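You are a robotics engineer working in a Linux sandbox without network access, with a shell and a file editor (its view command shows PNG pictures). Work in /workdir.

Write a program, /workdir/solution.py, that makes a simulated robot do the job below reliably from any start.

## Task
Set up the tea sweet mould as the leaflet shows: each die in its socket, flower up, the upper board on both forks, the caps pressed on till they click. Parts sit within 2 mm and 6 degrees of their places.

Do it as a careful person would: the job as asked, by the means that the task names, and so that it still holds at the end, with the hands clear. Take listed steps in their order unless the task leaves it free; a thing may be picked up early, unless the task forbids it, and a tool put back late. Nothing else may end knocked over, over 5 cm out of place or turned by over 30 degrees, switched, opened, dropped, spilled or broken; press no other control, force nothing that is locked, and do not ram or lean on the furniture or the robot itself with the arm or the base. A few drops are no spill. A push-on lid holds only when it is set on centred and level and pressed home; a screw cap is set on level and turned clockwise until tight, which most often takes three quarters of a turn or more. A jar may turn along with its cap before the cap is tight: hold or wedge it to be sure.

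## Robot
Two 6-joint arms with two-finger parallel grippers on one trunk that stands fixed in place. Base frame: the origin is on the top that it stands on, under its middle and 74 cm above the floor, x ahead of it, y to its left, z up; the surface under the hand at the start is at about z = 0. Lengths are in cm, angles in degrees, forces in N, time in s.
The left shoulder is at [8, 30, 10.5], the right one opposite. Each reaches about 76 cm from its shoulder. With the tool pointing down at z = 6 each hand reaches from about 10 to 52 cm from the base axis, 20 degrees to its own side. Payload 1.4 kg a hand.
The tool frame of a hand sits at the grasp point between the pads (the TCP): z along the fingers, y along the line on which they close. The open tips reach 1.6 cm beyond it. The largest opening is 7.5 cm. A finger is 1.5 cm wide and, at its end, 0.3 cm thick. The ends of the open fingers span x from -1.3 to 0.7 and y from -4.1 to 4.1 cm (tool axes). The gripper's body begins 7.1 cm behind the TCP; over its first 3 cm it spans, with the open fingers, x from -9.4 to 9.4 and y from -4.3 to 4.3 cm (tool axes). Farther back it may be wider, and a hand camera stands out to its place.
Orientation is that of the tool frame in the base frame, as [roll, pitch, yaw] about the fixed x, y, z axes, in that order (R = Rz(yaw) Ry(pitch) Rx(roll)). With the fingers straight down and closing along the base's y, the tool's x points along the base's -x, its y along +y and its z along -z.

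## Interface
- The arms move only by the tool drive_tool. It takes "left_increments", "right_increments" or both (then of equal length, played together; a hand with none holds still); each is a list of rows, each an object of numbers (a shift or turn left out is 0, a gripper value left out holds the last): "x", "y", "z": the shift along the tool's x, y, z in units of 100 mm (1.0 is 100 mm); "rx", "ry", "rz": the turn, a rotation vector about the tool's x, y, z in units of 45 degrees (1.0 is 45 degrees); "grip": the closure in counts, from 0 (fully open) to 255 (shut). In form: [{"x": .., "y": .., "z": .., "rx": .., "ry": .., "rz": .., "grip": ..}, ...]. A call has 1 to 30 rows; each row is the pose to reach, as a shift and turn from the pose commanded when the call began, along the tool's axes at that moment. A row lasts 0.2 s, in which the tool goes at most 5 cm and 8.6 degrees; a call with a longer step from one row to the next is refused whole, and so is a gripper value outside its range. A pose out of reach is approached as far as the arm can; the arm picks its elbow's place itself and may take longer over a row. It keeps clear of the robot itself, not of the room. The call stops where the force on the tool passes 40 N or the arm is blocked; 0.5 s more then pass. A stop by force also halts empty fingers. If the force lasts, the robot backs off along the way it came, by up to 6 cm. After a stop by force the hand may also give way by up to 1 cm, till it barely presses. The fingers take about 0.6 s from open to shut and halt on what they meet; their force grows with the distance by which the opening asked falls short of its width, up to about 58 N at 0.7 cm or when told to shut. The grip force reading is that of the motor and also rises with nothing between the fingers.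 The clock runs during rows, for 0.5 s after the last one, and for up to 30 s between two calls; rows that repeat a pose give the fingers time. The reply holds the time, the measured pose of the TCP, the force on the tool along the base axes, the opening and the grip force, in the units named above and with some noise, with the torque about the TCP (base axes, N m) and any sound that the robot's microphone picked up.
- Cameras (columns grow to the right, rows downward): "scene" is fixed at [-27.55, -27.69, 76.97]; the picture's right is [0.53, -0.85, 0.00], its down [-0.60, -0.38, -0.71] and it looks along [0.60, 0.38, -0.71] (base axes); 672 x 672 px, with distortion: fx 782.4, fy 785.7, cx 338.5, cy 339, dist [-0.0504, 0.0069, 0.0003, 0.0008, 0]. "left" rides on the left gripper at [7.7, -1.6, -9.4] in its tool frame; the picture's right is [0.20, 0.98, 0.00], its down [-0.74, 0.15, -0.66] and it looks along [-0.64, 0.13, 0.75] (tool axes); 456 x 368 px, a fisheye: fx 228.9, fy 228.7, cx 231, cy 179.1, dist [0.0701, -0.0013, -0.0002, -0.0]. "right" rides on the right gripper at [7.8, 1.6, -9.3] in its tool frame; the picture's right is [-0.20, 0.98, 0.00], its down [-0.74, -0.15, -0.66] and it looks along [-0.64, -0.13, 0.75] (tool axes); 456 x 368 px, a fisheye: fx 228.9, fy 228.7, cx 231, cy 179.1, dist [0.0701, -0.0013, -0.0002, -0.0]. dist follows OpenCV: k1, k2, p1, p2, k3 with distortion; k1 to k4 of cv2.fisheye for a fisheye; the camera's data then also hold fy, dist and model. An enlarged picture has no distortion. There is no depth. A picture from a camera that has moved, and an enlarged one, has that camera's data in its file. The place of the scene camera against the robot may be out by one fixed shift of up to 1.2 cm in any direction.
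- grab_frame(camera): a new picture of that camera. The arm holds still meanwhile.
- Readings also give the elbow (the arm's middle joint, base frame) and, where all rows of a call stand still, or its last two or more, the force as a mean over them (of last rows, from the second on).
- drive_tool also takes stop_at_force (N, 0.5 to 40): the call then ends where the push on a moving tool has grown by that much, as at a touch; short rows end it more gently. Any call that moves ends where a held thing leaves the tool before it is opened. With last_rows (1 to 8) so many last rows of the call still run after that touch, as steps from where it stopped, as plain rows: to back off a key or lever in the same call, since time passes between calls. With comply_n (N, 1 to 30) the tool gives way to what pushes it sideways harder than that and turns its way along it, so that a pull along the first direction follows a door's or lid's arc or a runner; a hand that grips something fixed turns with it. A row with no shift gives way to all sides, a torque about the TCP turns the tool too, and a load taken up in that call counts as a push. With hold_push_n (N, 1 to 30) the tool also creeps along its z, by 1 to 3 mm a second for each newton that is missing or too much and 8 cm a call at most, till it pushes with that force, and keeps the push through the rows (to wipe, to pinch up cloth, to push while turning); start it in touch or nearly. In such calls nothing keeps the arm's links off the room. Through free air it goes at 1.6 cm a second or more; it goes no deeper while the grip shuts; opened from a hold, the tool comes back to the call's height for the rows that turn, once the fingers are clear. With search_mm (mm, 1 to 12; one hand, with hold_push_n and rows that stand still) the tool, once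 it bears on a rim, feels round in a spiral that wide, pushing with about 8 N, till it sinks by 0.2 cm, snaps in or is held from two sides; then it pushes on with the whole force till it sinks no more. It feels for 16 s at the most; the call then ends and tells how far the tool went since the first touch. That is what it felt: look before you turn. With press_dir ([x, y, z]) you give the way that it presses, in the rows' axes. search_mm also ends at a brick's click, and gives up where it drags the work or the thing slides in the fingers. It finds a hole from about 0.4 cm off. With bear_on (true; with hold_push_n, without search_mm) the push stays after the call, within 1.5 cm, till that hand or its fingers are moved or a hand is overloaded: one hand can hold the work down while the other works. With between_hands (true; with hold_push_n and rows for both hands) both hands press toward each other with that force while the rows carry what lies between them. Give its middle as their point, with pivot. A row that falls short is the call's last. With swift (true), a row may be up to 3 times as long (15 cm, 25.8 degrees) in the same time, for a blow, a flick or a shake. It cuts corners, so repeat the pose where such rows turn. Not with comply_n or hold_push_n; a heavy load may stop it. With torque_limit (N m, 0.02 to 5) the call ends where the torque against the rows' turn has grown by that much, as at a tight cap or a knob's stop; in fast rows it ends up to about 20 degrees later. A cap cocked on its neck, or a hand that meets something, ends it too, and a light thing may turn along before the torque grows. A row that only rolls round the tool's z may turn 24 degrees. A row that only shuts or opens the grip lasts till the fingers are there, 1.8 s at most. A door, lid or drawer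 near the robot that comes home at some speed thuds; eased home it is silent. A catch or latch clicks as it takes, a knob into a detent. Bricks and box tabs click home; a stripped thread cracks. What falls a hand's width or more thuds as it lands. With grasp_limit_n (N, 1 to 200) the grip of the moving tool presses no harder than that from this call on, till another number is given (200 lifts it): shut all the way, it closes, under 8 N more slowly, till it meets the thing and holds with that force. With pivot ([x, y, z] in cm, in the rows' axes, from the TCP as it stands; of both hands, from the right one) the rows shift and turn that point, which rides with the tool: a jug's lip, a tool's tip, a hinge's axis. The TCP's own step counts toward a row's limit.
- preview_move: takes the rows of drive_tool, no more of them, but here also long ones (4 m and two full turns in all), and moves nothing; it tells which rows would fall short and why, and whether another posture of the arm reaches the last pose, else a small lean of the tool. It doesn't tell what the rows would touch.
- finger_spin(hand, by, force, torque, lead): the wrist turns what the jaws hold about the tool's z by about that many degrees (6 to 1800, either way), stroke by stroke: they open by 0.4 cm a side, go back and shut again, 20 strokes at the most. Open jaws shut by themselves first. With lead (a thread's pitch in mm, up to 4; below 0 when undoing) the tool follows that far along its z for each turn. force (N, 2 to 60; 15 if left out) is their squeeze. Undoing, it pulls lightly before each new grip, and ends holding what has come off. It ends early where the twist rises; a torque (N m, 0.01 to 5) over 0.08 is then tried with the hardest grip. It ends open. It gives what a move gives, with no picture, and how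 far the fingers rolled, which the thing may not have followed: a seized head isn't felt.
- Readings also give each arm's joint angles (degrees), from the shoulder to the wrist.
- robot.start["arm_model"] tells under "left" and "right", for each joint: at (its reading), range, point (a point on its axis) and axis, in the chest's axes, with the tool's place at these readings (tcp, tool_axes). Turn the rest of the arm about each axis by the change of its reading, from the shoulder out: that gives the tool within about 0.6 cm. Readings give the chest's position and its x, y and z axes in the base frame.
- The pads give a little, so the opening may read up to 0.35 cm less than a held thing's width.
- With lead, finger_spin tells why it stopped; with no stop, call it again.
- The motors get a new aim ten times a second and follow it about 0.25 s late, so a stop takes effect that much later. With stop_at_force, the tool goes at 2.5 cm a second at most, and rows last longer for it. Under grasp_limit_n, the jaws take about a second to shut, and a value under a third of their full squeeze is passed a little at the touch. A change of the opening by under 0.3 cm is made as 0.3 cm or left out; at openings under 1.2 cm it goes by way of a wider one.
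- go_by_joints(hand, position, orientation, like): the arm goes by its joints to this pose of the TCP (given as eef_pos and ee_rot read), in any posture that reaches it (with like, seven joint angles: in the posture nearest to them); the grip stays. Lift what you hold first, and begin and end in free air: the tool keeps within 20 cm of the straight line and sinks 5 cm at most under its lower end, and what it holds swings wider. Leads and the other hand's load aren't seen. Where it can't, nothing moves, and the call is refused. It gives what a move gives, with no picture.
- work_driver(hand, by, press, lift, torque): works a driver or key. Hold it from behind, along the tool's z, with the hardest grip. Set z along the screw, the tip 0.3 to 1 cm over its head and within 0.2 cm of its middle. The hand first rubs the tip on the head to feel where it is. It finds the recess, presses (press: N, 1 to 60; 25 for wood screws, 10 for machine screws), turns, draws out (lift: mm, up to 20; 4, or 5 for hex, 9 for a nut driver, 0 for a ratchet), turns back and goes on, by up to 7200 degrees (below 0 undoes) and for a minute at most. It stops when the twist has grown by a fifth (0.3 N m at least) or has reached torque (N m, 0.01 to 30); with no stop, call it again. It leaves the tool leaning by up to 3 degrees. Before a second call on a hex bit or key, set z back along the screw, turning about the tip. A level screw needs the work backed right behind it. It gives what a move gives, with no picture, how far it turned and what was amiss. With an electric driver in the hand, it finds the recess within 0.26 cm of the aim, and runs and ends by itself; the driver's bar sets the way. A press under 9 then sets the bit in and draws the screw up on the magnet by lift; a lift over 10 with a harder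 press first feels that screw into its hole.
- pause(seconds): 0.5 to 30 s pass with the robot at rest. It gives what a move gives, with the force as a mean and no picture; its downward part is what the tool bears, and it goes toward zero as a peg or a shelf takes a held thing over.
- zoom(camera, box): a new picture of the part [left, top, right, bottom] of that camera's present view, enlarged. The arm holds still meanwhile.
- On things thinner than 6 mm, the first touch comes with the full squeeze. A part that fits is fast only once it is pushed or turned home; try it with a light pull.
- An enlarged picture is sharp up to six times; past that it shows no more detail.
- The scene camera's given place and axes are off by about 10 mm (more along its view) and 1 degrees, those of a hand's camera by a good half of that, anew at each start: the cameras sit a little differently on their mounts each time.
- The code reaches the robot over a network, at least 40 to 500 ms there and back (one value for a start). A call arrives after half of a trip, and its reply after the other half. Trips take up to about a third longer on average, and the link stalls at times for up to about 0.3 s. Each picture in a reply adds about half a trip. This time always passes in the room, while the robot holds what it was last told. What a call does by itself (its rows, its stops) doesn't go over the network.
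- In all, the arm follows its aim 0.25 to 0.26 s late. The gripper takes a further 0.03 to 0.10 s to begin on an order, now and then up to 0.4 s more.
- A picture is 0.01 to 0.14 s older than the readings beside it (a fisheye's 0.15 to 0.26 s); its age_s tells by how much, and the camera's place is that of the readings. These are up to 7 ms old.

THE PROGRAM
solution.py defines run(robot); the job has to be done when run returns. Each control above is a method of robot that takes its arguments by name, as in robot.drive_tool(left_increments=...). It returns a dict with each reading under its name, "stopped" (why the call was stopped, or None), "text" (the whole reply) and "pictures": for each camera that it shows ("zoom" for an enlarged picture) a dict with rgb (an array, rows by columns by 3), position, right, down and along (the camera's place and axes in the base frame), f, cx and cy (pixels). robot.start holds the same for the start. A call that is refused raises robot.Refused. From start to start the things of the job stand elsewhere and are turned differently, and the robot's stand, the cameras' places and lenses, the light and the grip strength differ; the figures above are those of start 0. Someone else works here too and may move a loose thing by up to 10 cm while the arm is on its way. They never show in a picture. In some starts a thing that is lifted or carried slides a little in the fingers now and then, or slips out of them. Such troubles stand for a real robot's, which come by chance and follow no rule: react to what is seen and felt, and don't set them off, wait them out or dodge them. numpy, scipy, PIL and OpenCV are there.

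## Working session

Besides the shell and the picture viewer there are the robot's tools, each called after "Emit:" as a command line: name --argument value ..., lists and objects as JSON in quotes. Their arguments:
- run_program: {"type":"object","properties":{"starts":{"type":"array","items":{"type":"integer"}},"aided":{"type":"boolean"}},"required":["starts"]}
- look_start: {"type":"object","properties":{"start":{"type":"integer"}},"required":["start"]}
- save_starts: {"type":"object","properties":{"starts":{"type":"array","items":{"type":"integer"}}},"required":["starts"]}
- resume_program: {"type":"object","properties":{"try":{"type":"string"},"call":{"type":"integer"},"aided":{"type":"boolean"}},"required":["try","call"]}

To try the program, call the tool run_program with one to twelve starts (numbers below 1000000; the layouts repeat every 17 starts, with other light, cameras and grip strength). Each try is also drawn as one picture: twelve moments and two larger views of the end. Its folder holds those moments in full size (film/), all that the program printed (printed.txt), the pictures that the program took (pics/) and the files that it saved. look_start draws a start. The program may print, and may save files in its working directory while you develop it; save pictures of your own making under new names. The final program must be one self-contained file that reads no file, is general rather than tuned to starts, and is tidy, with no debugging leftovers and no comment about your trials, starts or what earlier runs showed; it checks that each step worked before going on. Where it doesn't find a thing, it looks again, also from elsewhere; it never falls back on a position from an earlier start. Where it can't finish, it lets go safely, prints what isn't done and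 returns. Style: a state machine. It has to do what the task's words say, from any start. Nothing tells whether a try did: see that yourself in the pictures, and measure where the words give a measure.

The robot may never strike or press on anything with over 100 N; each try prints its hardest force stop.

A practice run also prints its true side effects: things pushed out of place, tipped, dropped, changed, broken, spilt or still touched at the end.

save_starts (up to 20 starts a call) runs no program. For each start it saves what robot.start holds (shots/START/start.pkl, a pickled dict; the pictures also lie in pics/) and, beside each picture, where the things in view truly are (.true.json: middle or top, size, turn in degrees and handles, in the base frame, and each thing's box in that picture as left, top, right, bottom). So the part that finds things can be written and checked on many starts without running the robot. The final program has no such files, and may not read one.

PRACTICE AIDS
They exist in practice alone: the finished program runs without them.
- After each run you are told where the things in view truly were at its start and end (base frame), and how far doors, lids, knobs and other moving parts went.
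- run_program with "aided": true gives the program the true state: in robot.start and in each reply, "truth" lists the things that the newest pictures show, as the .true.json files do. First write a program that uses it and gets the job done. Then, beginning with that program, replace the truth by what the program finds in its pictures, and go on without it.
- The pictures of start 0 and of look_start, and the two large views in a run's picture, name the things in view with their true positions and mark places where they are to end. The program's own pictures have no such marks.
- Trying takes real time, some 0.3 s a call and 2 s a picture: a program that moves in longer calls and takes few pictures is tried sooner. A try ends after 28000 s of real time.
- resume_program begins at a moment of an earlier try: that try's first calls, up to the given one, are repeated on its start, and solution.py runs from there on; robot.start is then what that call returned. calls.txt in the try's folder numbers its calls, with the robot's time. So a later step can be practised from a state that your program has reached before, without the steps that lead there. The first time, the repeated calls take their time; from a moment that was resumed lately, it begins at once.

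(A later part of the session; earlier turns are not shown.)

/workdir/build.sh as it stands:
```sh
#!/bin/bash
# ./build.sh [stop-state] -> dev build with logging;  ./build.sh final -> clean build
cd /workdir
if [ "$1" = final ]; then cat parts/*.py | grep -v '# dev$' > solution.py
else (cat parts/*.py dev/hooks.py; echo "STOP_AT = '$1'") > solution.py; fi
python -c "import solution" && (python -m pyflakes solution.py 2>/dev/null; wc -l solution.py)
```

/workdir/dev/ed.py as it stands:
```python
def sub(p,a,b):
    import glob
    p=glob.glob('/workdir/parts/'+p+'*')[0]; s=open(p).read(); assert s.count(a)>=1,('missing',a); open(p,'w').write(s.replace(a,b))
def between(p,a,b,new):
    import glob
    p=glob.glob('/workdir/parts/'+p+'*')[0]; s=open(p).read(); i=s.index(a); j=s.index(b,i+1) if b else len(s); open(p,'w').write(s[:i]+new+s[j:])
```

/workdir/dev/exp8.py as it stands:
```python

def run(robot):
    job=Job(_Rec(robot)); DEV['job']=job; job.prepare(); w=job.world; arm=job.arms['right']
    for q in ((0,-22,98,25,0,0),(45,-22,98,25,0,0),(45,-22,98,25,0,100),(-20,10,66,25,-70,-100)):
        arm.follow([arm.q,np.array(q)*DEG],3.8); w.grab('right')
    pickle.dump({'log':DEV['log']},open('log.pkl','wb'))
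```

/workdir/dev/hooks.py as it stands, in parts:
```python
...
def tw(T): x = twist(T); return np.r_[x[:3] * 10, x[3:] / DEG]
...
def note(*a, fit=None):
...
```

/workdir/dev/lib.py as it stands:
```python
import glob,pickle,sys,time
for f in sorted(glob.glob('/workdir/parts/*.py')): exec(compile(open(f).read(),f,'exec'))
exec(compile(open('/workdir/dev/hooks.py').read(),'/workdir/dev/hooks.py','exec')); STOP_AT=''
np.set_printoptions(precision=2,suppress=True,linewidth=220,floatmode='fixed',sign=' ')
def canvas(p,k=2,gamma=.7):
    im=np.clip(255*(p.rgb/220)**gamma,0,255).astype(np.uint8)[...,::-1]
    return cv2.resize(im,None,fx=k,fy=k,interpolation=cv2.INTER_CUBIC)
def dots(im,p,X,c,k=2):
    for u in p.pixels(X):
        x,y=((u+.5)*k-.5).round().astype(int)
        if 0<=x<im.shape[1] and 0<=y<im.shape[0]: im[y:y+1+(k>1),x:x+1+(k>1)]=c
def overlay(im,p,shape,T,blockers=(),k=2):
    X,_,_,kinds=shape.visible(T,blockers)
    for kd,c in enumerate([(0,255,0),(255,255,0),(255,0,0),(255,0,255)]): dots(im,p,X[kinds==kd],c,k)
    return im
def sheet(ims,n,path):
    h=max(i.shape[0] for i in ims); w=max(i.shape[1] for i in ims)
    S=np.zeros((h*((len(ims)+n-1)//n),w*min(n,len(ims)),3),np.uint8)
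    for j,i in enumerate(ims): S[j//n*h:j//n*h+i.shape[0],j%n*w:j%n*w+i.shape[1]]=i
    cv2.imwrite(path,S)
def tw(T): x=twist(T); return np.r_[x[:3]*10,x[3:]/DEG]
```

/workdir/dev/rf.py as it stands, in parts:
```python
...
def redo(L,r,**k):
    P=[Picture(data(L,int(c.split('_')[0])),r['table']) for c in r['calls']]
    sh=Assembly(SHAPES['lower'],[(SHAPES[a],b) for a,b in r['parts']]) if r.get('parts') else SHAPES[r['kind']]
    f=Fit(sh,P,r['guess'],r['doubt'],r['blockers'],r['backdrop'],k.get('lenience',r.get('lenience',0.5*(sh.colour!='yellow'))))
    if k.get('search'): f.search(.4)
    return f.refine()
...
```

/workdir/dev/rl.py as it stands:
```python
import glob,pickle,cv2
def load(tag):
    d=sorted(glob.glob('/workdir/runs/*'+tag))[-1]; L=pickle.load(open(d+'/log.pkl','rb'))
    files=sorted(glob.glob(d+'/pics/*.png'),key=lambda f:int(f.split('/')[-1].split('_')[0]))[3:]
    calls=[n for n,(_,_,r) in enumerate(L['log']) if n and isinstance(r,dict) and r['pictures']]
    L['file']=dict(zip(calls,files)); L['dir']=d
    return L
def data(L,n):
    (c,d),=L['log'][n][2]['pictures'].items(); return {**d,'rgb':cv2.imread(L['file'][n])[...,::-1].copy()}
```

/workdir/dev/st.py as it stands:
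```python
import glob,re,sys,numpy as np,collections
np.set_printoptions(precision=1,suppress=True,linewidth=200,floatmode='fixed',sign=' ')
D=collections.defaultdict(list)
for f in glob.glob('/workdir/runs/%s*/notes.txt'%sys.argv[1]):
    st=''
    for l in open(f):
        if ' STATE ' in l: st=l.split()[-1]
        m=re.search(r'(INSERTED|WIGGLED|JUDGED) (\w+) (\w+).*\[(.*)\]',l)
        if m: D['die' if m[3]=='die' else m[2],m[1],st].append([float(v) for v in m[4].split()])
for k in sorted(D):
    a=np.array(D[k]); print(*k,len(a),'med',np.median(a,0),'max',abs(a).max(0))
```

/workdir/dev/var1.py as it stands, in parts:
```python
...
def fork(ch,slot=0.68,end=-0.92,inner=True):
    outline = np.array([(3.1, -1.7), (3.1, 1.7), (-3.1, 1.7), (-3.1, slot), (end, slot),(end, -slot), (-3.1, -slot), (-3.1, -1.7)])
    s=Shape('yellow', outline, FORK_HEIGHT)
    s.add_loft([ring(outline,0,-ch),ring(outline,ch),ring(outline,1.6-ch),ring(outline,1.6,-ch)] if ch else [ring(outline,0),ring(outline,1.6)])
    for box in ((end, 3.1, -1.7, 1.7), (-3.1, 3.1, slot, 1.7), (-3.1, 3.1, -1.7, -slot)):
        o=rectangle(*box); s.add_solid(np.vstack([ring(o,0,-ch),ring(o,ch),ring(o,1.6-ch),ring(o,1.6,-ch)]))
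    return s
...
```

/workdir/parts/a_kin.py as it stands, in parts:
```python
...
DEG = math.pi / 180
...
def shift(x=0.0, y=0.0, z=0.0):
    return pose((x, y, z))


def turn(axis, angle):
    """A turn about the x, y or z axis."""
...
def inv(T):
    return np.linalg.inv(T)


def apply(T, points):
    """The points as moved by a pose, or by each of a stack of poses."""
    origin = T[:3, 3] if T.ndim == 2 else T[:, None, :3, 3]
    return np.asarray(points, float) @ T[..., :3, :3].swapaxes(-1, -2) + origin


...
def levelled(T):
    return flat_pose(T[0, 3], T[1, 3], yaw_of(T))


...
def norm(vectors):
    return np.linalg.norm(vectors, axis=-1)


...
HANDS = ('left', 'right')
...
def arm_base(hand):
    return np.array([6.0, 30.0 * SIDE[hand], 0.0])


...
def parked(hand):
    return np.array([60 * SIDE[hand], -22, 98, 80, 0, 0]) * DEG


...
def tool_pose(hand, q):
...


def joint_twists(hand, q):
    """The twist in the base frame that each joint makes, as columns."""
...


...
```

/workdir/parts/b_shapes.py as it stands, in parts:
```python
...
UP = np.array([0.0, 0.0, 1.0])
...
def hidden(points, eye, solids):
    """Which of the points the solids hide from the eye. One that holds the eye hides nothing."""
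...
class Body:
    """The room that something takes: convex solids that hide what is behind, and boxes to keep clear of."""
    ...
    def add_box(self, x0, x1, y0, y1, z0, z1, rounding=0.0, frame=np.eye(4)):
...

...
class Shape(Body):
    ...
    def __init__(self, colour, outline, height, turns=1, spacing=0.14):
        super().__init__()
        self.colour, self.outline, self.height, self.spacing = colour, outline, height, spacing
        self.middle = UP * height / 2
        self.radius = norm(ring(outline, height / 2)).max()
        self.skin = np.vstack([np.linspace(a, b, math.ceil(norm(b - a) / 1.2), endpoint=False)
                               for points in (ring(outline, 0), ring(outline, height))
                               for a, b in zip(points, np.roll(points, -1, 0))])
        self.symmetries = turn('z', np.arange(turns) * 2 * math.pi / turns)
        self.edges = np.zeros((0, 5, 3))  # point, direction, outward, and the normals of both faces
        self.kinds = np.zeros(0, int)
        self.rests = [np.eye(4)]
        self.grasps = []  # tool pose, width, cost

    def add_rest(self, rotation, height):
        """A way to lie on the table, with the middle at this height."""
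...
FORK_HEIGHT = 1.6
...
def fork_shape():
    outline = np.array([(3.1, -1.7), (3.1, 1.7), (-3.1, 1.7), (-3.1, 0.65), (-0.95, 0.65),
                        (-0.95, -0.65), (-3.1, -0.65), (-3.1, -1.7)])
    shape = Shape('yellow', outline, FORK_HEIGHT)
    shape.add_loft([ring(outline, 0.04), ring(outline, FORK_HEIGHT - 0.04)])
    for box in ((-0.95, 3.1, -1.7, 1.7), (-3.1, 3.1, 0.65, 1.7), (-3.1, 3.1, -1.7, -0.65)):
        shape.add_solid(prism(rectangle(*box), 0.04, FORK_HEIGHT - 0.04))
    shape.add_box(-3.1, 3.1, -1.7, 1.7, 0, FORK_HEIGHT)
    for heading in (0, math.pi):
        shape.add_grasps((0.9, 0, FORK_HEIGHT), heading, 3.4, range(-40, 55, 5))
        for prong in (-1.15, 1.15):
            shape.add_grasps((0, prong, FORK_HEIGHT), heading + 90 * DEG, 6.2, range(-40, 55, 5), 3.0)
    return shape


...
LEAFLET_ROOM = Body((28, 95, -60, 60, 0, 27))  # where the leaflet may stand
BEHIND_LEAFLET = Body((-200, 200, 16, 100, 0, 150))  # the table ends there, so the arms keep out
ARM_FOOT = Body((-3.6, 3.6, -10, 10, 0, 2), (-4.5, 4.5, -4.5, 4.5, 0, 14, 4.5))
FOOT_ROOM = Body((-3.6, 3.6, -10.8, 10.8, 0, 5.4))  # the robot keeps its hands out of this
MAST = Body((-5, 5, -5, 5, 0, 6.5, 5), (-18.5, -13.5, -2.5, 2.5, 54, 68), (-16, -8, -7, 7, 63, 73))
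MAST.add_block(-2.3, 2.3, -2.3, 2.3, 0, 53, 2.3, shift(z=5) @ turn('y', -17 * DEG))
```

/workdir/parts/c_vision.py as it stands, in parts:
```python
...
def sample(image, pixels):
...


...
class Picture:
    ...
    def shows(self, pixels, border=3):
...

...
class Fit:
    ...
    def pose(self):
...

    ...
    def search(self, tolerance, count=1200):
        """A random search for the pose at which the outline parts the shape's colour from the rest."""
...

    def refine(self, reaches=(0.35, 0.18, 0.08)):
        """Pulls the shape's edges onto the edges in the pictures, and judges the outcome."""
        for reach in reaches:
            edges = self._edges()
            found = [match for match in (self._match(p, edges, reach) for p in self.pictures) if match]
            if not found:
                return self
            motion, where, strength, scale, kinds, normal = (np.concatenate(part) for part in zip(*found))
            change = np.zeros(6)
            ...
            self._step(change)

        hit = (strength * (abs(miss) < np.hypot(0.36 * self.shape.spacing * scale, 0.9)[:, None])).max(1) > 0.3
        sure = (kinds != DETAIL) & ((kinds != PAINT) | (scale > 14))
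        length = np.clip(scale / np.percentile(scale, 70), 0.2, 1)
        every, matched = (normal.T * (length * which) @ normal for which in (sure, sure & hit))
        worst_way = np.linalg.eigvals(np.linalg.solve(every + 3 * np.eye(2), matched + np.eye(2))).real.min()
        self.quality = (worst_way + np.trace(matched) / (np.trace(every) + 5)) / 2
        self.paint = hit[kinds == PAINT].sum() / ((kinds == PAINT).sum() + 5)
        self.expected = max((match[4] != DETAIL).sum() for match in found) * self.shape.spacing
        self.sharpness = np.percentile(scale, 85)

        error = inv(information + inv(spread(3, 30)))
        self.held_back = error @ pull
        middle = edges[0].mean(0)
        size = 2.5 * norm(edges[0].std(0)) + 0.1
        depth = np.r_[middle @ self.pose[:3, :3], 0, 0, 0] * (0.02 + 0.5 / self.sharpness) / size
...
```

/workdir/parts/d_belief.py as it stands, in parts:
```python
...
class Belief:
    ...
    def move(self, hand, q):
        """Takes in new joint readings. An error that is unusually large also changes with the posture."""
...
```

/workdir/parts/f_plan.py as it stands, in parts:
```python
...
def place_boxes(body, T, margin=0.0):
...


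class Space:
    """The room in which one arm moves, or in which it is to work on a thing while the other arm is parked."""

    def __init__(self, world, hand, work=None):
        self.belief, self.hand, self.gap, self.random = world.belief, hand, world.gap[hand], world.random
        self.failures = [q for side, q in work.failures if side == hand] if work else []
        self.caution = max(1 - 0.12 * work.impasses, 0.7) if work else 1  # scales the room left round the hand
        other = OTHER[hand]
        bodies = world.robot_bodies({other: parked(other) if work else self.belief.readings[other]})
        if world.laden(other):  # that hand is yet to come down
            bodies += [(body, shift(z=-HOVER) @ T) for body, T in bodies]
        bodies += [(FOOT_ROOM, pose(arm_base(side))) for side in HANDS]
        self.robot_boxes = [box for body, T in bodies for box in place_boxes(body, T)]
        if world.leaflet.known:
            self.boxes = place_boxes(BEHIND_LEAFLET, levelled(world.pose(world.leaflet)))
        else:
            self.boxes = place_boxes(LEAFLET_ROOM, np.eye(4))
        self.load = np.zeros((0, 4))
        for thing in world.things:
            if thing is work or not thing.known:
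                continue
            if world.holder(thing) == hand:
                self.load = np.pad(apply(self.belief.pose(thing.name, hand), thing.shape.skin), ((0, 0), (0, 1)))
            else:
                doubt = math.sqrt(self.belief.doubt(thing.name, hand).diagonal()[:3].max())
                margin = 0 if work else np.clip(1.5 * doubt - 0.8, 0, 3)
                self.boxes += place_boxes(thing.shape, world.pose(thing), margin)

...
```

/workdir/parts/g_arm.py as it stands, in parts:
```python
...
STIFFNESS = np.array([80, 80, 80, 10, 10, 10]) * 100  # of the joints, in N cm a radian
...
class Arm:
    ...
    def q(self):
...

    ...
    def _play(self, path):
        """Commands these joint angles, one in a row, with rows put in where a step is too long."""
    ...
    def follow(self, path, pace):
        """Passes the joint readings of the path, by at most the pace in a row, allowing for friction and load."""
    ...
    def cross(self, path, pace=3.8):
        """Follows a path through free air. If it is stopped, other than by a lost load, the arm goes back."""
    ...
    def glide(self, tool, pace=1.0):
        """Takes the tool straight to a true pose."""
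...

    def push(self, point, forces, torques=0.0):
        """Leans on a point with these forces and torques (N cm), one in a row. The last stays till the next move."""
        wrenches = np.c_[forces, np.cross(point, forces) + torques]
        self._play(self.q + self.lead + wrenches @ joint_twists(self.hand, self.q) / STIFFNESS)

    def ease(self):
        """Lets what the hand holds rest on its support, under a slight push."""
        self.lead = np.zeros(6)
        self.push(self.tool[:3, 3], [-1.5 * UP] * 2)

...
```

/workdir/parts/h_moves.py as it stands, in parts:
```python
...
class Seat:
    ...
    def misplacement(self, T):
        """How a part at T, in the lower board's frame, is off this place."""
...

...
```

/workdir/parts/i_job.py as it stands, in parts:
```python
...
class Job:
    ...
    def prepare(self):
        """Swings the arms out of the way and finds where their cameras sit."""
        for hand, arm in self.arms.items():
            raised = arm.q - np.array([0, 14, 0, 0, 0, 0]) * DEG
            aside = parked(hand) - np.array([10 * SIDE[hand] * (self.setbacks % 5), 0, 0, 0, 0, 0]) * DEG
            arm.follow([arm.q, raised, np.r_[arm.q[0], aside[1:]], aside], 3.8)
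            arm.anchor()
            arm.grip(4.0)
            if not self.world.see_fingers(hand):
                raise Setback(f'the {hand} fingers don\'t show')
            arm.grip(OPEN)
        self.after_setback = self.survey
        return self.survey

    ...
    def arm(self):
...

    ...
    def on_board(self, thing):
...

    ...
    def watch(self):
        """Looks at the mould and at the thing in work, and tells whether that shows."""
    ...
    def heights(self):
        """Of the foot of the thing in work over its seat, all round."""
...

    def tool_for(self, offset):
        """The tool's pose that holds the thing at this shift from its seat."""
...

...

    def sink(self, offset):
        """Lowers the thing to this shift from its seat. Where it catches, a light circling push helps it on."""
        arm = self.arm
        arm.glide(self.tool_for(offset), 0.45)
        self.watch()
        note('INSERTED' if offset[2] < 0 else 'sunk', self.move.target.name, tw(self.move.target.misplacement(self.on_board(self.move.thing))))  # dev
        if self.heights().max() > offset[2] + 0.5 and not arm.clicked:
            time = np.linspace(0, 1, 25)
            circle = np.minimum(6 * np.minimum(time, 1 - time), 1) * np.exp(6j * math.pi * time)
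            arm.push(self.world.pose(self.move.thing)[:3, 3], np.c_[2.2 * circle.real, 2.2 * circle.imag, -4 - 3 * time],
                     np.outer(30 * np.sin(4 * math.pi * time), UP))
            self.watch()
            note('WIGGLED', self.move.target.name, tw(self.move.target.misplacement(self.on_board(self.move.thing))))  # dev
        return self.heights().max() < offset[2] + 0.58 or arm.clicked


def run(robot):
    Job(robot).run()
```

```bash
cd /workdir/dev && cat > /tmp/e1.py <<'EOF'
from ed import *
sub('b',"""BEHIND_LEAFLET = Body((-200, 200, 16, 100, 0, 150))  # the table ends there, so the arms keep out
""","""WALL = Body((-200, 200, 0, 100, 0, 150))
""")
sub('b',"""FOOT_ROOM = Body((-3.6, 3.6, -10.8, 10.8, 0, 5.4))  # the robot keeps its hands out of this
""","""FOOT_ROOM = Body((-3.6, 3.6, -10.8, 10.8, 0, 5.4))  # the robot keeps its hands out of this and the next
MAST_ROOM = Body((-6.5, 6.5, -6.5, 6.5, 0, 8, 6.5))
""")
sub('b',"""        self.grasps = []  # tool pose, width, cost
""","""        self.grasps = []  # tool pose, width, cost
        self.slot = ()  # points in a slot in the top face, and points beside it
""")
sub('b',"""    shape.add_box(-3.1, 3.1, -1.7, 1.7, 0, FORK_HEIGHT)
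""","""    shape.add_box(-3.1, 3.1, -1.7, 1.7, 0, FORK_HEIGHT)
    shape.slot = [np.array([(x, y, FORK_HEIGHT) for x in np.linspace(-2.7, -1.3, 8) for y in lines])
                  for lines in ((-0.35, 0, 0.35), (-1.3, -1, 1, 1.3))]
""")
sub('c',"""    def refine(self, reaches""","""    def _slot_contrast(self, T):
        \"\"\"How much the shape's slot, with the shape at T, stands out from what is beside it; nan if it is hidden.\"\"\"
        picture, colours = self.pictures[0], []
        for points in self.shape.slot:
            points = apply(T, points)
            pixels = picture.pixels(points)
            pixels = pixels[picture.shows(pixels) & ~hidden(points, np.zeros(3), self.blockers)]
            if len(pixels) < 6:
                return math.nan
            colours.append(np.log(np.median(sample(picture.rgb, pixels[None])[0], 0) + 6))
        return norm(colours[0] - colours[1])

    def _wrong_way_round(self):
        return self.shape.slot and (self._slot_contrast(self.pose @ turn('z', math.pi))
                                    > 2 * self._slot_contrast(self.pose) + 0.3)

    def refine(self, reaches""")
sub('c',"""        self.paint = hit[kinds""","""        if self._wrong_way_round():
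            self.quality /= 3
        self.paint = hit[kinds""")
sub('f',"""class Space:""","""def wall_boxes(leaflet):
    \"\"\"Where the wall may be: behind the leaflet and roughly in line with it, but not where the hands are parked.\"\"\"
    hands = np.vstack([apply(tool_pose(hand, parked(hand)), [(0, 0, 0), (-9, 0, -7), (-11, 0, -17)]) for hand in HANDS])
    return [box for T in leaflet @ turn('z', np.array([-8, 8]) * DEG)
            for box in place_boxes(WALL, T @ shift(y=max(13, apply(inv(T), hands)[:, 1].max() + 7.5)))]


class Space:""")
sub('f',"""        bodies += [(FOOT_ROOM, pose(arm_base(side))) for side in HANDS]
""","""        bodies += [(MAST_ROOM, np.eye(4))] + [(FOOT_ROOM, pose(arm_base(side))) for side in HANDS]
""")
sub('f',"place_boxes(BEHIND_LEAFLET, levelled(world.pose(world.leaflet)))","wall_boxes(levelled(world.pose(world.leaflet)))")
between('g','    def push(self','    def ease','''    def push(self, point, forces, torques=0.0, most_travel=math.inf):
        """Leans on a point with these forces and torques (N cm), one in a row. The last stays till the next move.

        They are scaled down if the tool would travel too far, should the point give way.
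        """
        bends = np.c_[forces, np.cross(point, forces) + torques] @ joint_twists(self.hand, self.q) / STIFFNESS
        travel = norm((tool_pose(self.hand, self.q + bends) - tool_pose(self.hand, self.q))[:, :3, 3]).max()
        self._play(self.q + self.lead + bends * min(most_travel / travel, 1))

''')
between('i','    def sink(self','def run(robot)','''    def sink(self, offset):
        """Lowers the thing to this shift from its seat, and tells whether it got there."""
        self.arm.glide(self.tool_for(offset), 0.45)
        self.watch()
        note('INSERTED' if offset[2] < 0 else 'sunk', self.move.target.name, tw(self.move.target.misplacement(self.on_board(self.move.thing))))  # dev
        if self.heights().max() > offset[2] + 0.5 and not self.arm.clicked:
            if offset[2] < 0:
                self.wiggle(math.inf)
            elif 'scene' in self.move.cameras:
                self.wiggle(1.4)
        return self.heights().max() < offset[2] + 0.58 or self.arm.clicked

    def wiggle(self, most_travel):
        """Helps a thing that has caught on with a light circling push."""
        time = np.linspace(0, 1, 25)
        circle = 2.2 * np.minimum(6 * np.minimum(time, 1 - time), 1) * np.exp(6j * math.pi * time)
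        self.arm.push(self.world.pose(self.move.thing)[:3, 3], np.c_[circle.real, circle.imag, -4 - 3 * time],
                      np.outer(30 * np.sin(4 * math.pi * time), UP), most_travel)
        self.watch()
        note('WIGGLED', self.move.target.name, tw(self.move.target.misplacement(self.on_board(self.move.thing))))  # dev


''')
sub('i',"""            arm.follow([arm.q, raised, np.r_[arm.q[0], aside[1:]], aside], 3.8)
""","""            drawn_in = aside + np.array([0, -8, 8, 0, 0, 0]) * DEG
            arm.follow([arm.q, raised, np.r_[arm.q[0], drawn_in[1:]], drawn_in, aside], 3.8)
""")
EOF
python /tmp/e1.py 2>&1 | tail -3 || true; cp /tmp/e1.py ./_e.py; grep -c _wrong_way_round ../parts/c_vision.py || (python _e.py && echo applied); rm _e.py; cd .. && ./build.sh; cat dev/rf.py | head -40; cat dev/fake.py | tail -30
```

```text
  File "/tmp/e1.py", line 1, in <module>
    from ed import *
ModuleNotFoundError: No module named 'ed'
0
applied
2225 solution.py
"""rf.py RUN PATTERN : redo logged 'track' fits with the present code"""
from lib import *
from rl import *
import re
def redo(L,r,**k):
    P=[Picture(data(L,int(c.split('_')[0])),r['table']) for c in r['calls']]
    sh=Assembly(SHAPES['lower'],[(SHAPES[a],b) for a,b in r['parts']]) if r.get('parts') else SHAPES[r['kind']]
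    f=Fit(sh,P,r['guess'],r['doubt'],r['blockers'],r['backdrop'],k.get('lenience',r.get('lenience',0.5*(sh.colour!='yellow'))))
    if k.get('search'): f.search(.4)
    return f.refine()
if __name__=='__main__':
  for tag in sys.argv[2:]:
    L=load(tag); out=[]
    for r in L['refit']:
        if re.search(sys.argv[1],r['line']): out.append('%s>%.0f'%(re.search(r' q0\.(\d\d)',r['line'])[1],100*redo(L,r).quality))
    print(tag,' '.join(out))
            if 'grip' in row: s.g[h]=DEV['job'].move.width if row['grip']==255 else 7.5*(1-row['grip']/255)
        r=s.reply()
        if 'STATE press' in DEV['lines'][-1]: r['heard']='snap'
        return r
class V:
    def __init__(s,c): s.camera=c; s.frame=c+' camera'
def scan(w,view,near=None):
    w.belief.covariance*=.01
    for t in w.things:
        if not t.known:
            if t.name not in w.belief.value:
                j=[k for k,_ in LAY].index(t.kind); w.belief.set(t.name,LAY.pop(j)[1],spread(.1,1))
            t.known=True
World.grab=lambda w,c:V(c); World.enlarge=lambda *a:[]; World.see_fingers=World.track=lambda *a,**k:True; World.scan=scan
LAG*=0; World.unseen=lambda w,v,p:p
_lg=Job.let_go
def lg(j,support):
    _lg(j,support); n=j.move.thing.name; T=j.belief.value[n]
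    if support: j.belief.value[n]=j.move.target.place.copy()
    else: T[2,3]=j.move.target[2,3]
Job.let_go=lg
import builtins,lib; lib.print=lambda *a:None; lib.MOST_SETBACKS=2
for a in [a for a in sys.argv[1:] if a.isdigit() and __name__=='__main__']:
    i=int(a); LAY=layout(i); DEV.update(n=0,lines=[],log=[]); rng=np.random.default_rng(i)
    if i>=100: LAY=[(k,T if k in('leaflet','lower') else T@turn('z',math.pi*rng.integers(2) if k=='upper' else rng.uniform(0,7))) for k,T in LAY]
    if 'topple' in sys.argv: LAY=[(k,T@SHAPES[k].rests[rng.integers(len(SHAPES[k].rests))]) for k,T in LAY]
    if len(LAY)!=12: print(i,'incomplete',len(LAY)); continue
    t=time.time(); DEV['job']=j=Job(_Rec(Fake(i))); j.run()
    pl=[l.split(' PLAN ')[1].split() for l in DEV['lines'] if 'PLAN' in l]
    print(i,'cpu %.0f sim %.0f'%(time.time()-t,DEV['t']),' '.join('%s:%s%.0f/%.0f%s'%(p[0][:3],p[2][0].upper(),float(p[3]),float(p[-1]),'>T' if p[4]=='table' else '') for p in pl),dict(collections.Counter(l.split('SETBACK')[1] for l in DEV['lines'] if 'SETBACK' in l)),flush=True)
```

```bash
cd /workdir/dev && (timeout 550 python fake.py 1 2 3 4 5 6 7 8 > /tmp/f1.txt 2>&1 & timeout 550 python fake.py 9 10 11 13 14 15 16 > /tmp/f2.txt 2>&1; wait); cat /tmp/f1.txt /tmp/f2.txt; ls ../runs/020_start41 | head; ls ../runs/020_start41/pics | wc -l
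```

```text
1 cpu 12 sim 475 hex:R0/5 ova:R1/5 squ:R1/15 dia:R3/20 rou:R5/5 for:R6/15 for:R9/40 upp:R1/10 cap:R1/10 cap:R2/15 {}
2 cpu 10 sim 529 rou:L1/15 squ:L2/25 dia:R3/25 hex:R3/10 ova:L4/30 for:R1/0 for:R10/0>T for:R1/20 upp:R4/10 cap:R1/5 cap:R2/15 {}
3 cpu 8 sim 523 rou:L0/10 squ:L1/15 dia:R2/25 ova:R3/25 hex:L4/30 for:R1/10 for:R8/35 upp:R2/20 cap:R1/10 cap:L2/20 {}
4 cpu 11 sim 576 dia:R0/5 squ:L0/10 hex:R1/10 ova:L3/25 rou:L7/0 for:R1/10 for:R10/30>T for:L2/6 upp:R1/15 cap:R1/10 cap:L4/25 {}
5 cpu 10 sim 582 squ:L0/10 ova:L1/10 hex:L1/15 rou:L2/20 dia:L3/20 for:R1/15 for:R10/25>T for:L2/19 upp:L1/15 cap:L2/10 cap:R2/15 {}
6 cpu 10 sim 534 squ:L0/10 ova:L2/20 hex:L2/20 dia:L3/20 rou:L8/50 for:R1/15 for:R9/0>T for:L2/25 upp:L3/10 cap:R2/15 cap:L4/20 {}
7 cpu 16 sim 549 hex:R0/10 squ:R1/15 rou:R1/20 dia:R4/20 ova:L17/45>T ova:R1/12 for:R5/15 for:R14/30>T for:R3/29 upp:R2/15 cap:R1/10 cap:R3/25 {}
8 cpu 16 sim 546 squ:R0/5 rou:L0/10 hex:L4/35 ova:R4/35 dia:L13/10>T dia:R3/20 for:R4/20 for:R9/10 upp:L2/20 cap:R1/10 cap:R2/15 {}
9 cpu 11 sim 547 dia:L0/5 squ:R1/15 rou:R2/15 ova:L5/10 hex:R6/10 for:R5/35 for:R8/15 upp:L3/25 cap:R2/20 cap:R4/30 {}
10 cpu 11 sim 580 dia:L1/10 ova:L1/15 squ:L1/20 hex:L2/15 rou:L2/20 for:R2/20 for:R11/0>T for:L5/10 upp:L3/20 cap:L2/20 cap:R3/25 {}
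11 cpu 10 sim 585 squ:L0/10 dia:R0/5 hex:L1/15 ova:L4/10 rou:L9/5 for:L2/15 for:R7/10>T for:R1/10 upp:R3/15 cap:R1/10 cap:L3/25 {}
13 cpu 15 sim 594 rou:L0/5 ova:L0/10 hex:L1/15 squ:L1/20 dia:L3/20 for:R1/15 for:R9/5>T for:L2/5 upp:L2/20 cap:R2/15 cap:R8/0>T cap:L1/10 {}
14 cpu 12 sim 446 squ:R0/5 rou:R0/5 ova:R0/10 dia:R1/10 hex:R2/5 for:R2/10 for:R5/15 upp:R1/10 cap:R1/5 cap:R8/45 {}
15 cpu 11 sim 521 squ:R1/15 hex:R2/20 ova:R4/25 dia:R4/20 rou:R7/10 for:R8/35 for:R7/10>T for:L1/14 upp:R4/25 cap:R2/15 cap:R4/30 {}
16 cpu 8 sim 506 rou:L0/10 squ:L1/20 hex:L2/20 ova:L2/25 dia:L8/30 for:R2/5 for:R9/35 upp:L1/15 cap:R1/10 cap:R4/30 {}
calls.txt
film
film.png
log.pkl
notes.txt
pics
printed.txt
solution.py
868
```

```bash
cd /workdir/dev && cat > t10.py <<'EOF'
from rf import *
for d in sorted(glob.glob('../runs/020*')):
    L=load(d[8:]); out=[];n=0;caught=0
    for r in L['refit']:
        if re.search('(track|identify) fork.* q0.[5-9]',r['line']):
            a=redo(L,{**r,'guess':r['pose']}); n+=1
            if a._wrong_way_round(): out.append(r['line'].split()[0]+r['line'].split()[2][0]+':%.0f'%(a.quality*300))
            else:
                a.guess=a.pose@turn('z',math.pi); a.offset=np.zeros(6); caught+=bool(a._wrong_way_round())
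    print(d[-7:],n,'would catch',caught,' '.join(out))
EOF
timeout 500 python t10.py
```

```text
start15 37 would catch 28 
start31 43 would catch 34 
start32 57 would catch 41 268t:62 306t:65 309t:65 312t:66 317t:61
_start4 45 would catch 31 
start40 40 would catch 25 
start41 74 would catch 34 34i:74 336t:82 339t:81 341t:77 347t:82 350t:80 353t:78 356t:80 359t:79 364t:79 366t:55 373t:79 375t:57 380t:79 382t:58 387t:79 389t:59 394t:77 396t:58 402t:78 410t:78 417t:78 424t:80 432t:80 439t:78 446t:79 453t:80 465t:81
start42 31 would catch 19 
start45 41 would catch 27 
```

Emit:
run_program --starts '[35,58,43,48,49,34,46,47]'

```text
start 35: the program ran to its end; ended at 745 s after 527 calls; force stops 0; side effects: none; picture: runs/022_start35/film.png
truly, at the start (base frame, cm): lower die board middle [40.0, -19.6, 4.3], turned 126.0 degrees; round sweet die middle [9.7, 4.8, 2.0], turned -161.0 degrees; square sweet die middle [35.5, 4.9, 2.0], turned -86.0 degrees; oval sweet die middle [13.6, -4.1, 2.0], turned 2.0 degrees; hexagonal sweet die middle [26.5, 3.5, 2.0], turned -131.0 degrees; diamond sweet die middle [22.4, -4.8, 2.0], turned 106.0 degrees; upper cup board middle [29.6, -25.9, 1.2], turned -53.0 degrees; spacer fork middle [20.7, -30.5, 0.8], turned 180.0 degrees; spacer fork middle [60.3, -54.5, 0.8], turned -80.0 degrees; red post cap middle [26.1, -52.7, 1.1], turned -106.0 degrees; red post cap middle [21.1, -50.2, 1.1], turned 30.0 degrees; sweet mould leaflet middle [61.4, -20.5, 13.3], turned -53.0 degrees
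truly, at the end (base frame, cm): lower die board middle [39.9, -19.6, 4.3], turned 126.0 degrees; round sweet die middle [45.6, -27.4, 4.6], turned 103.0 degrees; hexagonal sweet die middle [37.1, -15.8, 4.6], turned -174.0 degrees; diamond sweet die middle [34.2, -11.9, 4.6], turned 125.0 degrees; upper cup board middle [39.9, -19.6, 6.4], turned 126.0 degrees; spacer fork middle [30.5, -6.9, 4.4], turned 126.0 degrees; spacer fork middle [49.3, -32.4, 4.4], turned -54.0 degrees; red post cap middle [31.5, -8.1, 8.7], turned -18.0 degrees; red post cap middle [48.3, -31.2, 8.7], turned 81.0 degrees

start 58: the program ran to its end; ended at 645 s after 521 calls; force stops 0; side effects: none; picture: runs/022_start58/film.png
truly, at the start (base frame, cm): lower die board middle [45.2, -20.9, 4.3], turned 123.0 degrees; round sweet die middle [29.4, 4.2, 2.0], turned 80.0 degrees; square sweet die middle [23.7, 8.8, 2.0], turned 152.0 degrees; oval sweet die middle [13.5, -25.1, 2.0], turned -50.0 degrees; diamond sweet die middle [38.2, 5.7, 2.0], turned 32.0 degrees; upper cup board middle [29.6, -25.9, 1.2], turned -70.0 degrees; spacer fork middle [53.6, -14.1, 0.8], turned 128.0 degrees; spacer fork middle [60.3, -42.1, 0.8], turned 69.0 degrees; red post cap middle [46.9, -37.2, 1.1], turned 136.0 degrees; red post cap middle [38.1, -54.1, 1.1], turned -24.0 degrees; sweet mould leaflet middle [65.7, -4.5, 13.3], turned -46.0 degrees
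truly, at the end (base frame, cm): lower die board middle [45.2, -20.9, 4.3], turned 123.0 degrees; round sweet die middle [50.5, -28.9, 4.6], turned 56.0 degrees; square sweet die middle [47.8, -24.9, 4.6], turned 123.0 degrees; oval sweet die middle [45.2, -20.9, 4.6], turned -57.0 degrees; diamond sweet die middle [39.9, -12.8, 4.6], turned 123.0 degrees; upper cup board middle [45.2, -20.9, 6.4], turned 123.0 degrees; spacer fork middle [36.5, -7.6, 4.4], turned 123.0 degrees; spacer fork middle [53.9, -34.1, 4.4], turned -57.0 degrees; red post cap middle [53.1, -32.8, 8.7], turned 107.0 degrees; red post cap middle [37.3, -8.9, 8.7], turned 45.0 degrees

start 43: the program ran to its end; ended at 877 s after 496 calls; force stops 0; side effects: none; picture: runs/022_start43/film.png
truly, at the start (base frame, cm): lower die board middle [38.4, -0.6, 4.3], turned 129.0 degrees; round sweet die middle [20.0, 4.0, 2.0], turned -174.0 degrees; square sweet die middle [21.0, 14.0, 2.0], turned -14.0 degrees; oval sweet die middle [10.5, -1.3, 2.0], turned 53.0 degrees; hexagonal sweet die middle [6.0, -9.9, 2.0], turned 35.0 degrees; diamond sweet die middle [26.0, 21.3, 2.0], turned 50.0 degrees; upper cup board middle [30.7, -18.7, 1.2], turned 152.0 degrees; spacer fork middle [33.2, -47.7, 0.8], turned 121.0 degrees; spacer fork middle [54.8, -19.2, 0.8], turned 1.0 degrees; red post cap middle [62.3, -36.9, 1.1], turned -157.0 degrees; red post cap middle [47.6, -39.6, 1.1], turned -152.0 degrees; sweet mould leaflet middle [54.5, 15.4, 13.3], turned -44.0 degrees
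truly, at the end (base frame, cm): lower die board middle [38.4, -0.6, 4.3], turned 129.0 degrees; round sweet die middle [44.4, -8.0, 4.6], turned 151.0 degrees; square sweet die middle [41.4, -4.3, 4.6], turned -51.0 degrees; oval sweet die middle [38.4, -0.5, 4.6], turned 129.0 degrees; hexagonal sweet die middle [35.4, 3.2, 4.6], turned 129.0 degrees; diamond sweet die middle [32.4, 6.9, 4.6], turned 128.0 degrees; upper cup board middle [38.4, -0.5, 6.4], turned 129.0 degrees; spacer fork middle [48.4, -12.9, 4.4], turned -52.0 degrees; spacer fork middle [28.5, 11.8, 4.4], turned 129.0 degrees; red post cap middle [29.4, 10.6, 8.7], turned -103.0 degrees; red post cap middle [47.4, -11.7, 8.7], turned -114.0 degrees

start 48: the program ran to its end; ended at 563 s after 470 calls; force stops 0; side effects: none; picture: runs/022_start48/film.png
truly, at the start (base frame, cm): lower die board middle [37.0, -22.0, 4.3], turned -52.0 degrees; round sweet die middle [14.3, -14.9, 2.0], turned -103.0 degrees; square sweet die middle [39.6, -9.7, 2.0], turned -7.0 degrees; oval sweet die middle [23.3, 9.5, 2.0], turned -30.0 degrees; hexagonal sweet die middle [11.8, -4.3, 2.0], turned -12.0 degrees; diamond sweet die middle [21.3, -22.1, 2.0], turned 25.0 degrees; upper cup board middle [22.4, -41.8, 1.2], turned 21.0 degrees; spacer fork middle [54.6, -30.4, 0.8], turned -84.0 degrees; spacer fork middle [49.9, -20.9, 0.8], turned -146.0 degrees; red post cap middle [47.0, -41.1, 1.1], turned -141.0 degrees; red post cap middle [69.3, -36.8, 1.1], turned -143.0 degrees; sweet mould leaflet middle [62.2, -9.9, 13.3], turned -55.0 degrees
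truly, at the end (base frame, cm): lower die board middle [37.0, -22.0, 4.3], turned -51.0 degrees; round sweet die middle [31.0, -14.5, 4.6], turned -119.0 degrees; square sweet die middle [34.0, -18.3, 4.6], turned 38.0 degrees; oval sweet die middle [37.0, -22.0, 4.6], turned -52.0 degrees; hexagonal sweet die middle [40.0, -25.8, 4.6], turned -52.0 degrees; diamond sweet die middle [43.0, -29.6, 4.6], turned 129.0 degrees; upper cup board middle [37.0, -22.0, 6.4], turned -51.0 degrees; spacer fork middle [46.9, -34.5, 4.4], turned -52.0 degrees; spacer fork middle [27.0, -9.6, 4.4], turned 129.0 degrees; red post cap middle [28.1, -10.9, 8.7], turned -52.0 degrees; red post cap middle [45.9, -33.2, 8.7], turned -142.0 degrees

start 49: the program ran to its end; ended at 586 s after 536 calls; force stops 0; side effects: none; picture: runs/022_start49/film.png
truly, at the start (base frame, cm): lower die board middle [48.7, -12.3, 4.3], turned -47.0 degrees; round sweet die middle [17.6, -27.6, 2.0], turned 85.0 degrees; square sweet die middle [35.2, 6.8, 2.0], turned 89.0 degrees; oval sweet die middle [37.0, 13.2, 2.0], turned -146.0 degrees; hexagonal sweet die middle [16.2, -11.3, 2.0], turned -100.0 degrees; diamond sweet die middle [47.0, -24.4, 2.0], turned 117.0 degrees; upper cup board middle [35.0, -23.2, 1.2], turned -46.0 degrees; spacer fork middle [49.8, -42.6, 0.8], turned -159.0 degrees; spacer fork middle [40.0, -55.3, 0.8], turned -112.0 degrees; red post cap middle [53.6, -48.6, 1.1], turned 16.0 degrees; red post cap middle [34.5, -36.5, 1.1], turned 19.0 degrees; sweet mould leaflet middle [64.9, -3.2, 13.3], turned -53.0 degrees
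truly, at the end (base frame, cm): lower die board middle [48.7, -12.3, 4.3], turned -47.0 degrees; round sweet die middle [42.1, -5.2, 4.6], turned -114.0 degrees; square sweet die middle [45.4, -8.8, 4.6], turned 43.0 degrees; oval sweet die middle [48.7, -12.3, 4.6], turned 133.0 degrees; hexagonal sweet die middle [51.9, -15.8, 4.6], turned -107.0 degrees; diamond sweet die middle [55.2, -19.3, 4.6], turned 133.0 degrees; upper cup board middle [48.7, -12.2, 6.4], turned -47.0 degrees; spacer fork middle [59.5, -23.9, 4.4], turned -47.0 degrees; spacer fork middle [37.8, -0.7, 4.4], turned 133.0 degrees; red post cap middle [58.4, -22.7, 8.7], turned 44.0 degrees; red post cap middle [38.9, -1.8, 8.7], turned 72.0 degrees

start 34: the program ran to its end; ended at 728 s after 476 calls; force stops 0; side effects: none; picture: runs/022_start34/film.png
truly, at the start (base frame, cm): lower die board middle [36.4, 7.1, 4.3], turned -102.0 degrees; square sweet die middle [51.2, 18.8, 2.0], turned 46.0 degrees; oval sweet die middle [31.9, 42.2, 2.0], turned -160.0 degrees; hexagonal sweet die middle [48.1, 42.9, 2.0], turned -21.0 degrees; diamond sweet die middle [46.9, 10.8, 2.0], turned 26.0 degrees; upper cup board middle [19.7, 16.1, 1.2], turned 61.0 degrees; spacer fork middle [16.2, -25.1, 0.8], turned -48.0 degrees; spacer fork middle [13.9, -11.3, 0.8], turned 168.0 degrees; red post cap middle [29.0, -18.8, 1.1], turned 150.0 degrees; red post cap middle [25.1, -7.0, 1.1], turned -135.0 degrees; sweet mould leaflet middle [64.8, 2.7, 13.3], turned -106.0 degrees
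truly, at the end (base frame, cm): lower die board middle [36.5, 7.1, 4.3], turned -102.0 degrees; round sweet die middle [38.4, 16.5, 4.6], turned -169.0 degrees; square sweet die middle [37.4, 11.9, 4.6], turned 78.0 degrees; oval sweet die middle [36.5, 7.1, 4.6], turned 78.0 degrees; hexagonal sweet die middle [35.5, 2.4, 4.6], turned -102.0 degrees; diamond sweet die middle [34.5, -2.3, 4.6], turned 78.0 degrees; upper cup board middle [36.5, 7.1, 6.4], turned -102.0 degrees; spacer fork middle [39.7, 22.7, 4.4], turned 78.0 degrees; spacer fork middle [33.3, -8.4, 4.4], turned -101.0 degrees; red post cap middle [33.6, -6.9, 8.7], turned 173.0 degrees; red post cap middle [39.4, 21.1, 8.7], turned -43.0 degrees

start 46: the program ran to its end; ended at 761 s after 525 calls; force stops 0; side effects: none; picture: runs/022_start46/film.png
truly, at the start (base frame, cm): lower die board middle [40.1, 22.5, 4.3], turned -82.0 degrees; round sweet die middle [13.8, 41.2, 2.0], turned 172.0 degrees; square sweet die middle [9.4, 16.6, 2.0], turned 75.0 degrees; oval sweet die middle [36.3, 44.7, 2.0], turned -24.0 degrees; hexagonal sweet die middle [25.7, 42.3, 2.0], turned 67.0 degrees; diamond sweet die middle [16.2, 22.9, 2.0], turned -75.0 degrees; upper cup board middle [27.5, 20.7, 1.2], turned -93.0 degrees; spacer fork middle [40.0, -22.4, 0.8], turned 102.0 degrees; spacer fork middle [16.4, 0.6, 0.8], turned 70.0 degrees; red post cap middle [27.2, -10.8, 1.1], turned 171.0 degrees; red post cap middle [14.6, -18.4, 1.1], turned 38.0 degrees
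truly, at the end (base frame, cm): lower die board middle [40.1, 22.5, 4.3], turned -82.0 degrees; round sweet die middle [38.7, 32.0, 4.6], turned 143.0 degrees; square sweet die middle [39.4, 27.3, 4.6], turned -81.0 degrees; oval sweet die middle [40.1, 22.5, 4.6], turned -82.0 degrees; hexagonal sweet die middle [40.8, 17.8, 4.6], turned 38.0 degrees; diamond sweet die middle [41.5, 13.0, 4.6], turned -82.0 degrees; upper cup board middle [40.1, 22.5, 6.4], turned -82.0 degrees; spacer fork middle [42.4, 6.8, 4.4], turned -82.0 degrees; spacer fork middle [37.8, 38.2, 4.4], turned 98.0 degrees; red post cap middle [38.0, 36.7, 8.7], turned -114.0 degrees; red post cap middle [42.2, 8.4, 8.7], turned -132.0 degrees

start 47: the program ran to its end; ended at 679 s after 493 calls; force stops 0; side effects: none; picture: runs/022_start47/film.png
truly, at the start (base frame, cm): lower die board middle [40.6, 8.8, 4.3], turned -94.0 degrees; round sweet die middle [32.2, 24.8, 2.0], turned 66.0 degrees; square sweet die middle [53.6, 33.5, 2.0], turned 162.0 degrees; oval sweet die middle [31.3, 36.0, 2.0], turned -68.0 degrees; hexagonal sweet die middle [26.7, 21.7, 2.0], turned -97.0 degrees; diamond sweet die middle [39.7, 39.8, 2.0], turned -149.0 degrees; upper cup board middle [19.2, 3.2, 1.2], turned -59.0 degrees; spacer fork middle [37.8, -30.2, 0.8], turned 179.0 degrees; spacer fork middle [24.2, -27.8, 0.8], turned 134.0 degrees; red post cap middle [27.8, -36.1, 1.1], turned -59.0 degrees; red post cap middle [33.1, -20.1, 1.1], turned 52.0 degrees; sweet mould leaflet middle [62.1, 7.5, 13.3], turned -98.0 degrees
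truly, at the end (base frame, cm): lower die board middle [40.6, 8.8, 4.3], turned -94.0 degrees; round sweet die middle [41.3, 18.4, 4.6], turned 40.0 degrees; square sweet die middle [40.9, 13.6, 4.6], turned 175.0 degrees; oval sweet die middle [40.6, 8.8, 4.6], turned -95.0 degrees; hexagonal sweet die middle [40.2, 4.0, 4.6], turned -95.0 degrees; diamond sweet die middle [39.8, -0.8, 4.6], turned 85.0 degrees; upper cup board middle [40.6, 8.8, 6.4], turned -94.0 degrees; spacer fork middle [39.4, -7.0, 4.4], turned -95.0 degrees; spacer fork middle [41.8, 24.6, 4.4], turned 86.0 degrees; red post cap middle [39.4, -5.4, 8.7], turned -14.0 degrees; red post cap middle [41.7, 23.1, 8.7], turned 127.0 degrees
```

```bash
cd /workdir && ./s 022; python dev/st.py 022; for s in 35 58 43 48 49 34 46 47; do echo "== $s"; ./n $s | grep -E 'WIGGLED|SETBACK|GONE|MOVED|REPLY|leant' | cut -c1-170; done
```

```text
022_start34 476 728s END cpu 61.39 wall 798.36 | tbl 0 wig 2 ins 10 mov 1 gone 0 press [] OK
      320 the upper board is not where it was 
022_start35 527 745s END cpu 68.57 wall 860.68 | tbl 0 wig 2 ins 10 mov 4 gone 0 press [] OK
022_start43 496 877s END cpu 55.12 wall 895.74 | tbl 0 wig 1 ins 10 mov 1 gone 0 press [] OK
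      186 a pose was out of reach 
022_start46 525 761s END cpu 75.61 wall 828.59 | tbl 1 wig 0 ins 10 mov 2 gone 1 press [] OK
      341 the upper board is not where it was | 358 stopped in row 9 (left hand): the held thing left the tool; the comma 
022_start47 493 679s END cpu 57.33 wall 734.97 | tbl 0 wig 1 ins 10 mov 5 gone 0 press [] OK
      272 the fork 1 is not where it was | 317 the fork by the round die is not in its place 
022_start48 470 563s END cpu 56.13 wall 719.60 | tbl 0 wig 1 ins 11 mov 6 gone 0 press [] OK
022_start49 536 586s END cpu 73.77 wall 741.87 | tbl 0 wig 1 ins 10 mov 6 gone 0 press [] OK
022_start58 521 644s END cpu 63.96 wall 736.32 | tbl 2 wig 0 ins 10 mov 0 gone 0 press [] OK
      222 the oval die is not where it was 
cap INSERTED insert 17 med [ 0.1  0.0  1.1  0.1 -0.1  0.0] max [  5.1   7.2  10.9   1.6   1.5   0.3]
cap JUDGED inspect 16 med [ 0.2 -0.1 -0.1 -0.1 -0.1  0.1] max [ 0.7  0.8  0.1  0.1  0.1  0.4]
cap JUDGED release 16 med [ 0.2 -0.1 -0.2 -0.1 -0.3  0.0] max [ 0.9  1.1  0.7  0.9  0.8  0.4]
cap WIGGLED insert 1 med [ 4.6  6.6 10.6  1.0 -0.8 -0.1] max [  4.6   6.6  10.6   1.0   0.8   0.1]
die INSERTED insert 40 med [-0.1 -0.1  1.0  0.0  0.0 -0.1] max [ 1.3  1.2  8.6  0.6  0.4  0.4]
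die JUDGED inspect 59 med [-0.1 -0.1  0.1  0.0  0.0 -0.2] max [ 0.6  0.7  0.1  0.1  0.1  1.0]
die JUDGED release 40 med [-0.1 -0.2  1.0  0.1  0.0 -0.1] max [ 1.8  1.5  1.7  0.7  0.3  0.9]
die WIGGLED insert 5 med [-0.1 -0.5  0.5 -0.1 -0.1 -0.4] max [ 1.4  1.4  1.1  0.6  0.3  1.0]
fork INSERTED insert 16 med [ 0.5 -0.1  0.5  0.0  0.0  0.1] max [ 1.2  1.2  0.9  0.4  0.3  0.3]
fork JUDGED inspect 50 med [ 0.5  0.0  0.1  0.0 -0.1  0.0] max [ 1.3  1.3  0.2  0.8  0.1  1.0]
fork JUDGED release 16 med [ 0.5 -0.1  0.3 -0.1 -0.2  0.0] max [ 1.5  1.1  1.1  0.7  0.4  0.5]
upper INSERTED insert 8 med [-0.1 -0.1  0.0  0.1  0.0  0.0] max [ 0.7  0.4  1.5  0.4  0.2  0.2]
upper JUDGED inspect 32 med [ 0.1  0.0 -0.1  0.0  0.0  0.0] max [ 0.5  0.6  0.1  0.1  0.1  0.2]
upper JUDGED release 8 med [ 0.0 -0.1 -0.2  0.0  0.0  0.0] max [ 0.8  0.3  0.8  0.6  0.1  0.2]
upper WIGGLED insert 2 med [ 0.0 -0.2 16.4 -0.2  0.0 -0.2] max [  0.9   0.3  17.8   0.3   0.6   0.2]
== 35
44 56s   MOVED leaflet
163 227s WIGGLED square die [0.7 1.4 0.8 0.4 -0.3 -0.2]
198 278s   MOVED lower board
198 278s WIGGLED diamond die [0.1 0.5 0.5 0.6 -0.1 -1.0]
457 634s   MOVED lower board
476 668s   MOVED lower board
483 679s REPLY {'heard': 'snap'}
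513 726s REPLY {'heard': 'snap'}
== 58
222 306s SETBACK the oval die is not where it was
476 586s REPLY {'heard': 'snap'}
505 619s REPLY {'heard': 'snap'}
== 43
136 249s   MOVED round die
186 338s REPLY {'left hand out of reach, approached as far as the arm can': "row 7 (row 7: the arm would meet the robot's body; short by 0.4 cm and 0.0 degrees)"}
186 338s SETBACK a pose was out of reach
396 691s WIGGLED upper board [0.9 -0.1 17.8 -0.2 -0.6 -0.2]
447 786s REPLY {'heard': 'snap'}
478 839s REPLY {'heard': 'snap'}
== 48
319 377s   MOVED lower board
333 385s   MOVED lower board
340 390s   MOVED lower board
349 398s   MOVED lower board
356 413s   MOVED lower board
360 417s   MOVED lower board
385 451s REPLY {'heard': 'snap'}
421 495s WIGGLED cap by the diamond die [4.6 6.6 10.6 1.0 -0.8 -0.1]
446 521s REPLY {'heard': 'snap'}
== 49
58 68s   MOVED lower board
169 184s WIGGLED diamond die [-1.4 -0.5 0.4 -0.1 0.2 -0.4]
295 344s   MOVED fork 1
300 348s   MOVED fork 1
314 368s   MOVED fork 1
461 491s   MOVED lower board
465 495s   MOVED lower board
491 528s REPLY {'heard': 'snap'}
522 567s REPLY {'heard': 'snap'}
== 34
185 305s WIGGLED square die [-0.1 -1.0 1.1 -0.5 -0.2 -0.1]
320 506s SETBACK the upper board is not where it was
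378 577s WIGGLED upper board [-0.9 -0.3 15.0 -0.3 0.6 -0.1]
428 648s REPLY {'heard': 'snap'}
459 701s REPLY {'heard': 'snap'}
473 721s   MOVED lower board
== 46
25 41s   GONE oval die
341 501s SETBACK the upper board is not where it was
358 534s REPLY {'stopped': 'stopped in row 9 (left hand): the held thing left the tool; the commanded pose is now the measured one', 'stopped in row 9 (left hand)': 'the 
358 534s SETBACK stopped in row 9 (left hand): the held thing left the tool; the commanded pose is now the measured one
477 687s REPLY {'heard': 'snap'}
508 736s REPLY {'heard': 'snap'}
516 745s   MOVED lower board
521 750s   MOVED lower board
== 47
31 49s   MOVED lower board
32 49s   MOVED upper board
47 74s   MOVED upper board
183 240s   MOVED lower board
224 298s WIGGLED diamond die [-0.5 -0.9 0.5 -0.1 0.2 -0.5]
272 365s SETBACK the fork 1 is not where it was
317 431s SETBACK the fork by the round die is not in its place
442 597s REPLY {'heard': 'snap'}
476 652s REPLY {'heard': 'snap'}
490 672s   MOVED lower board
```

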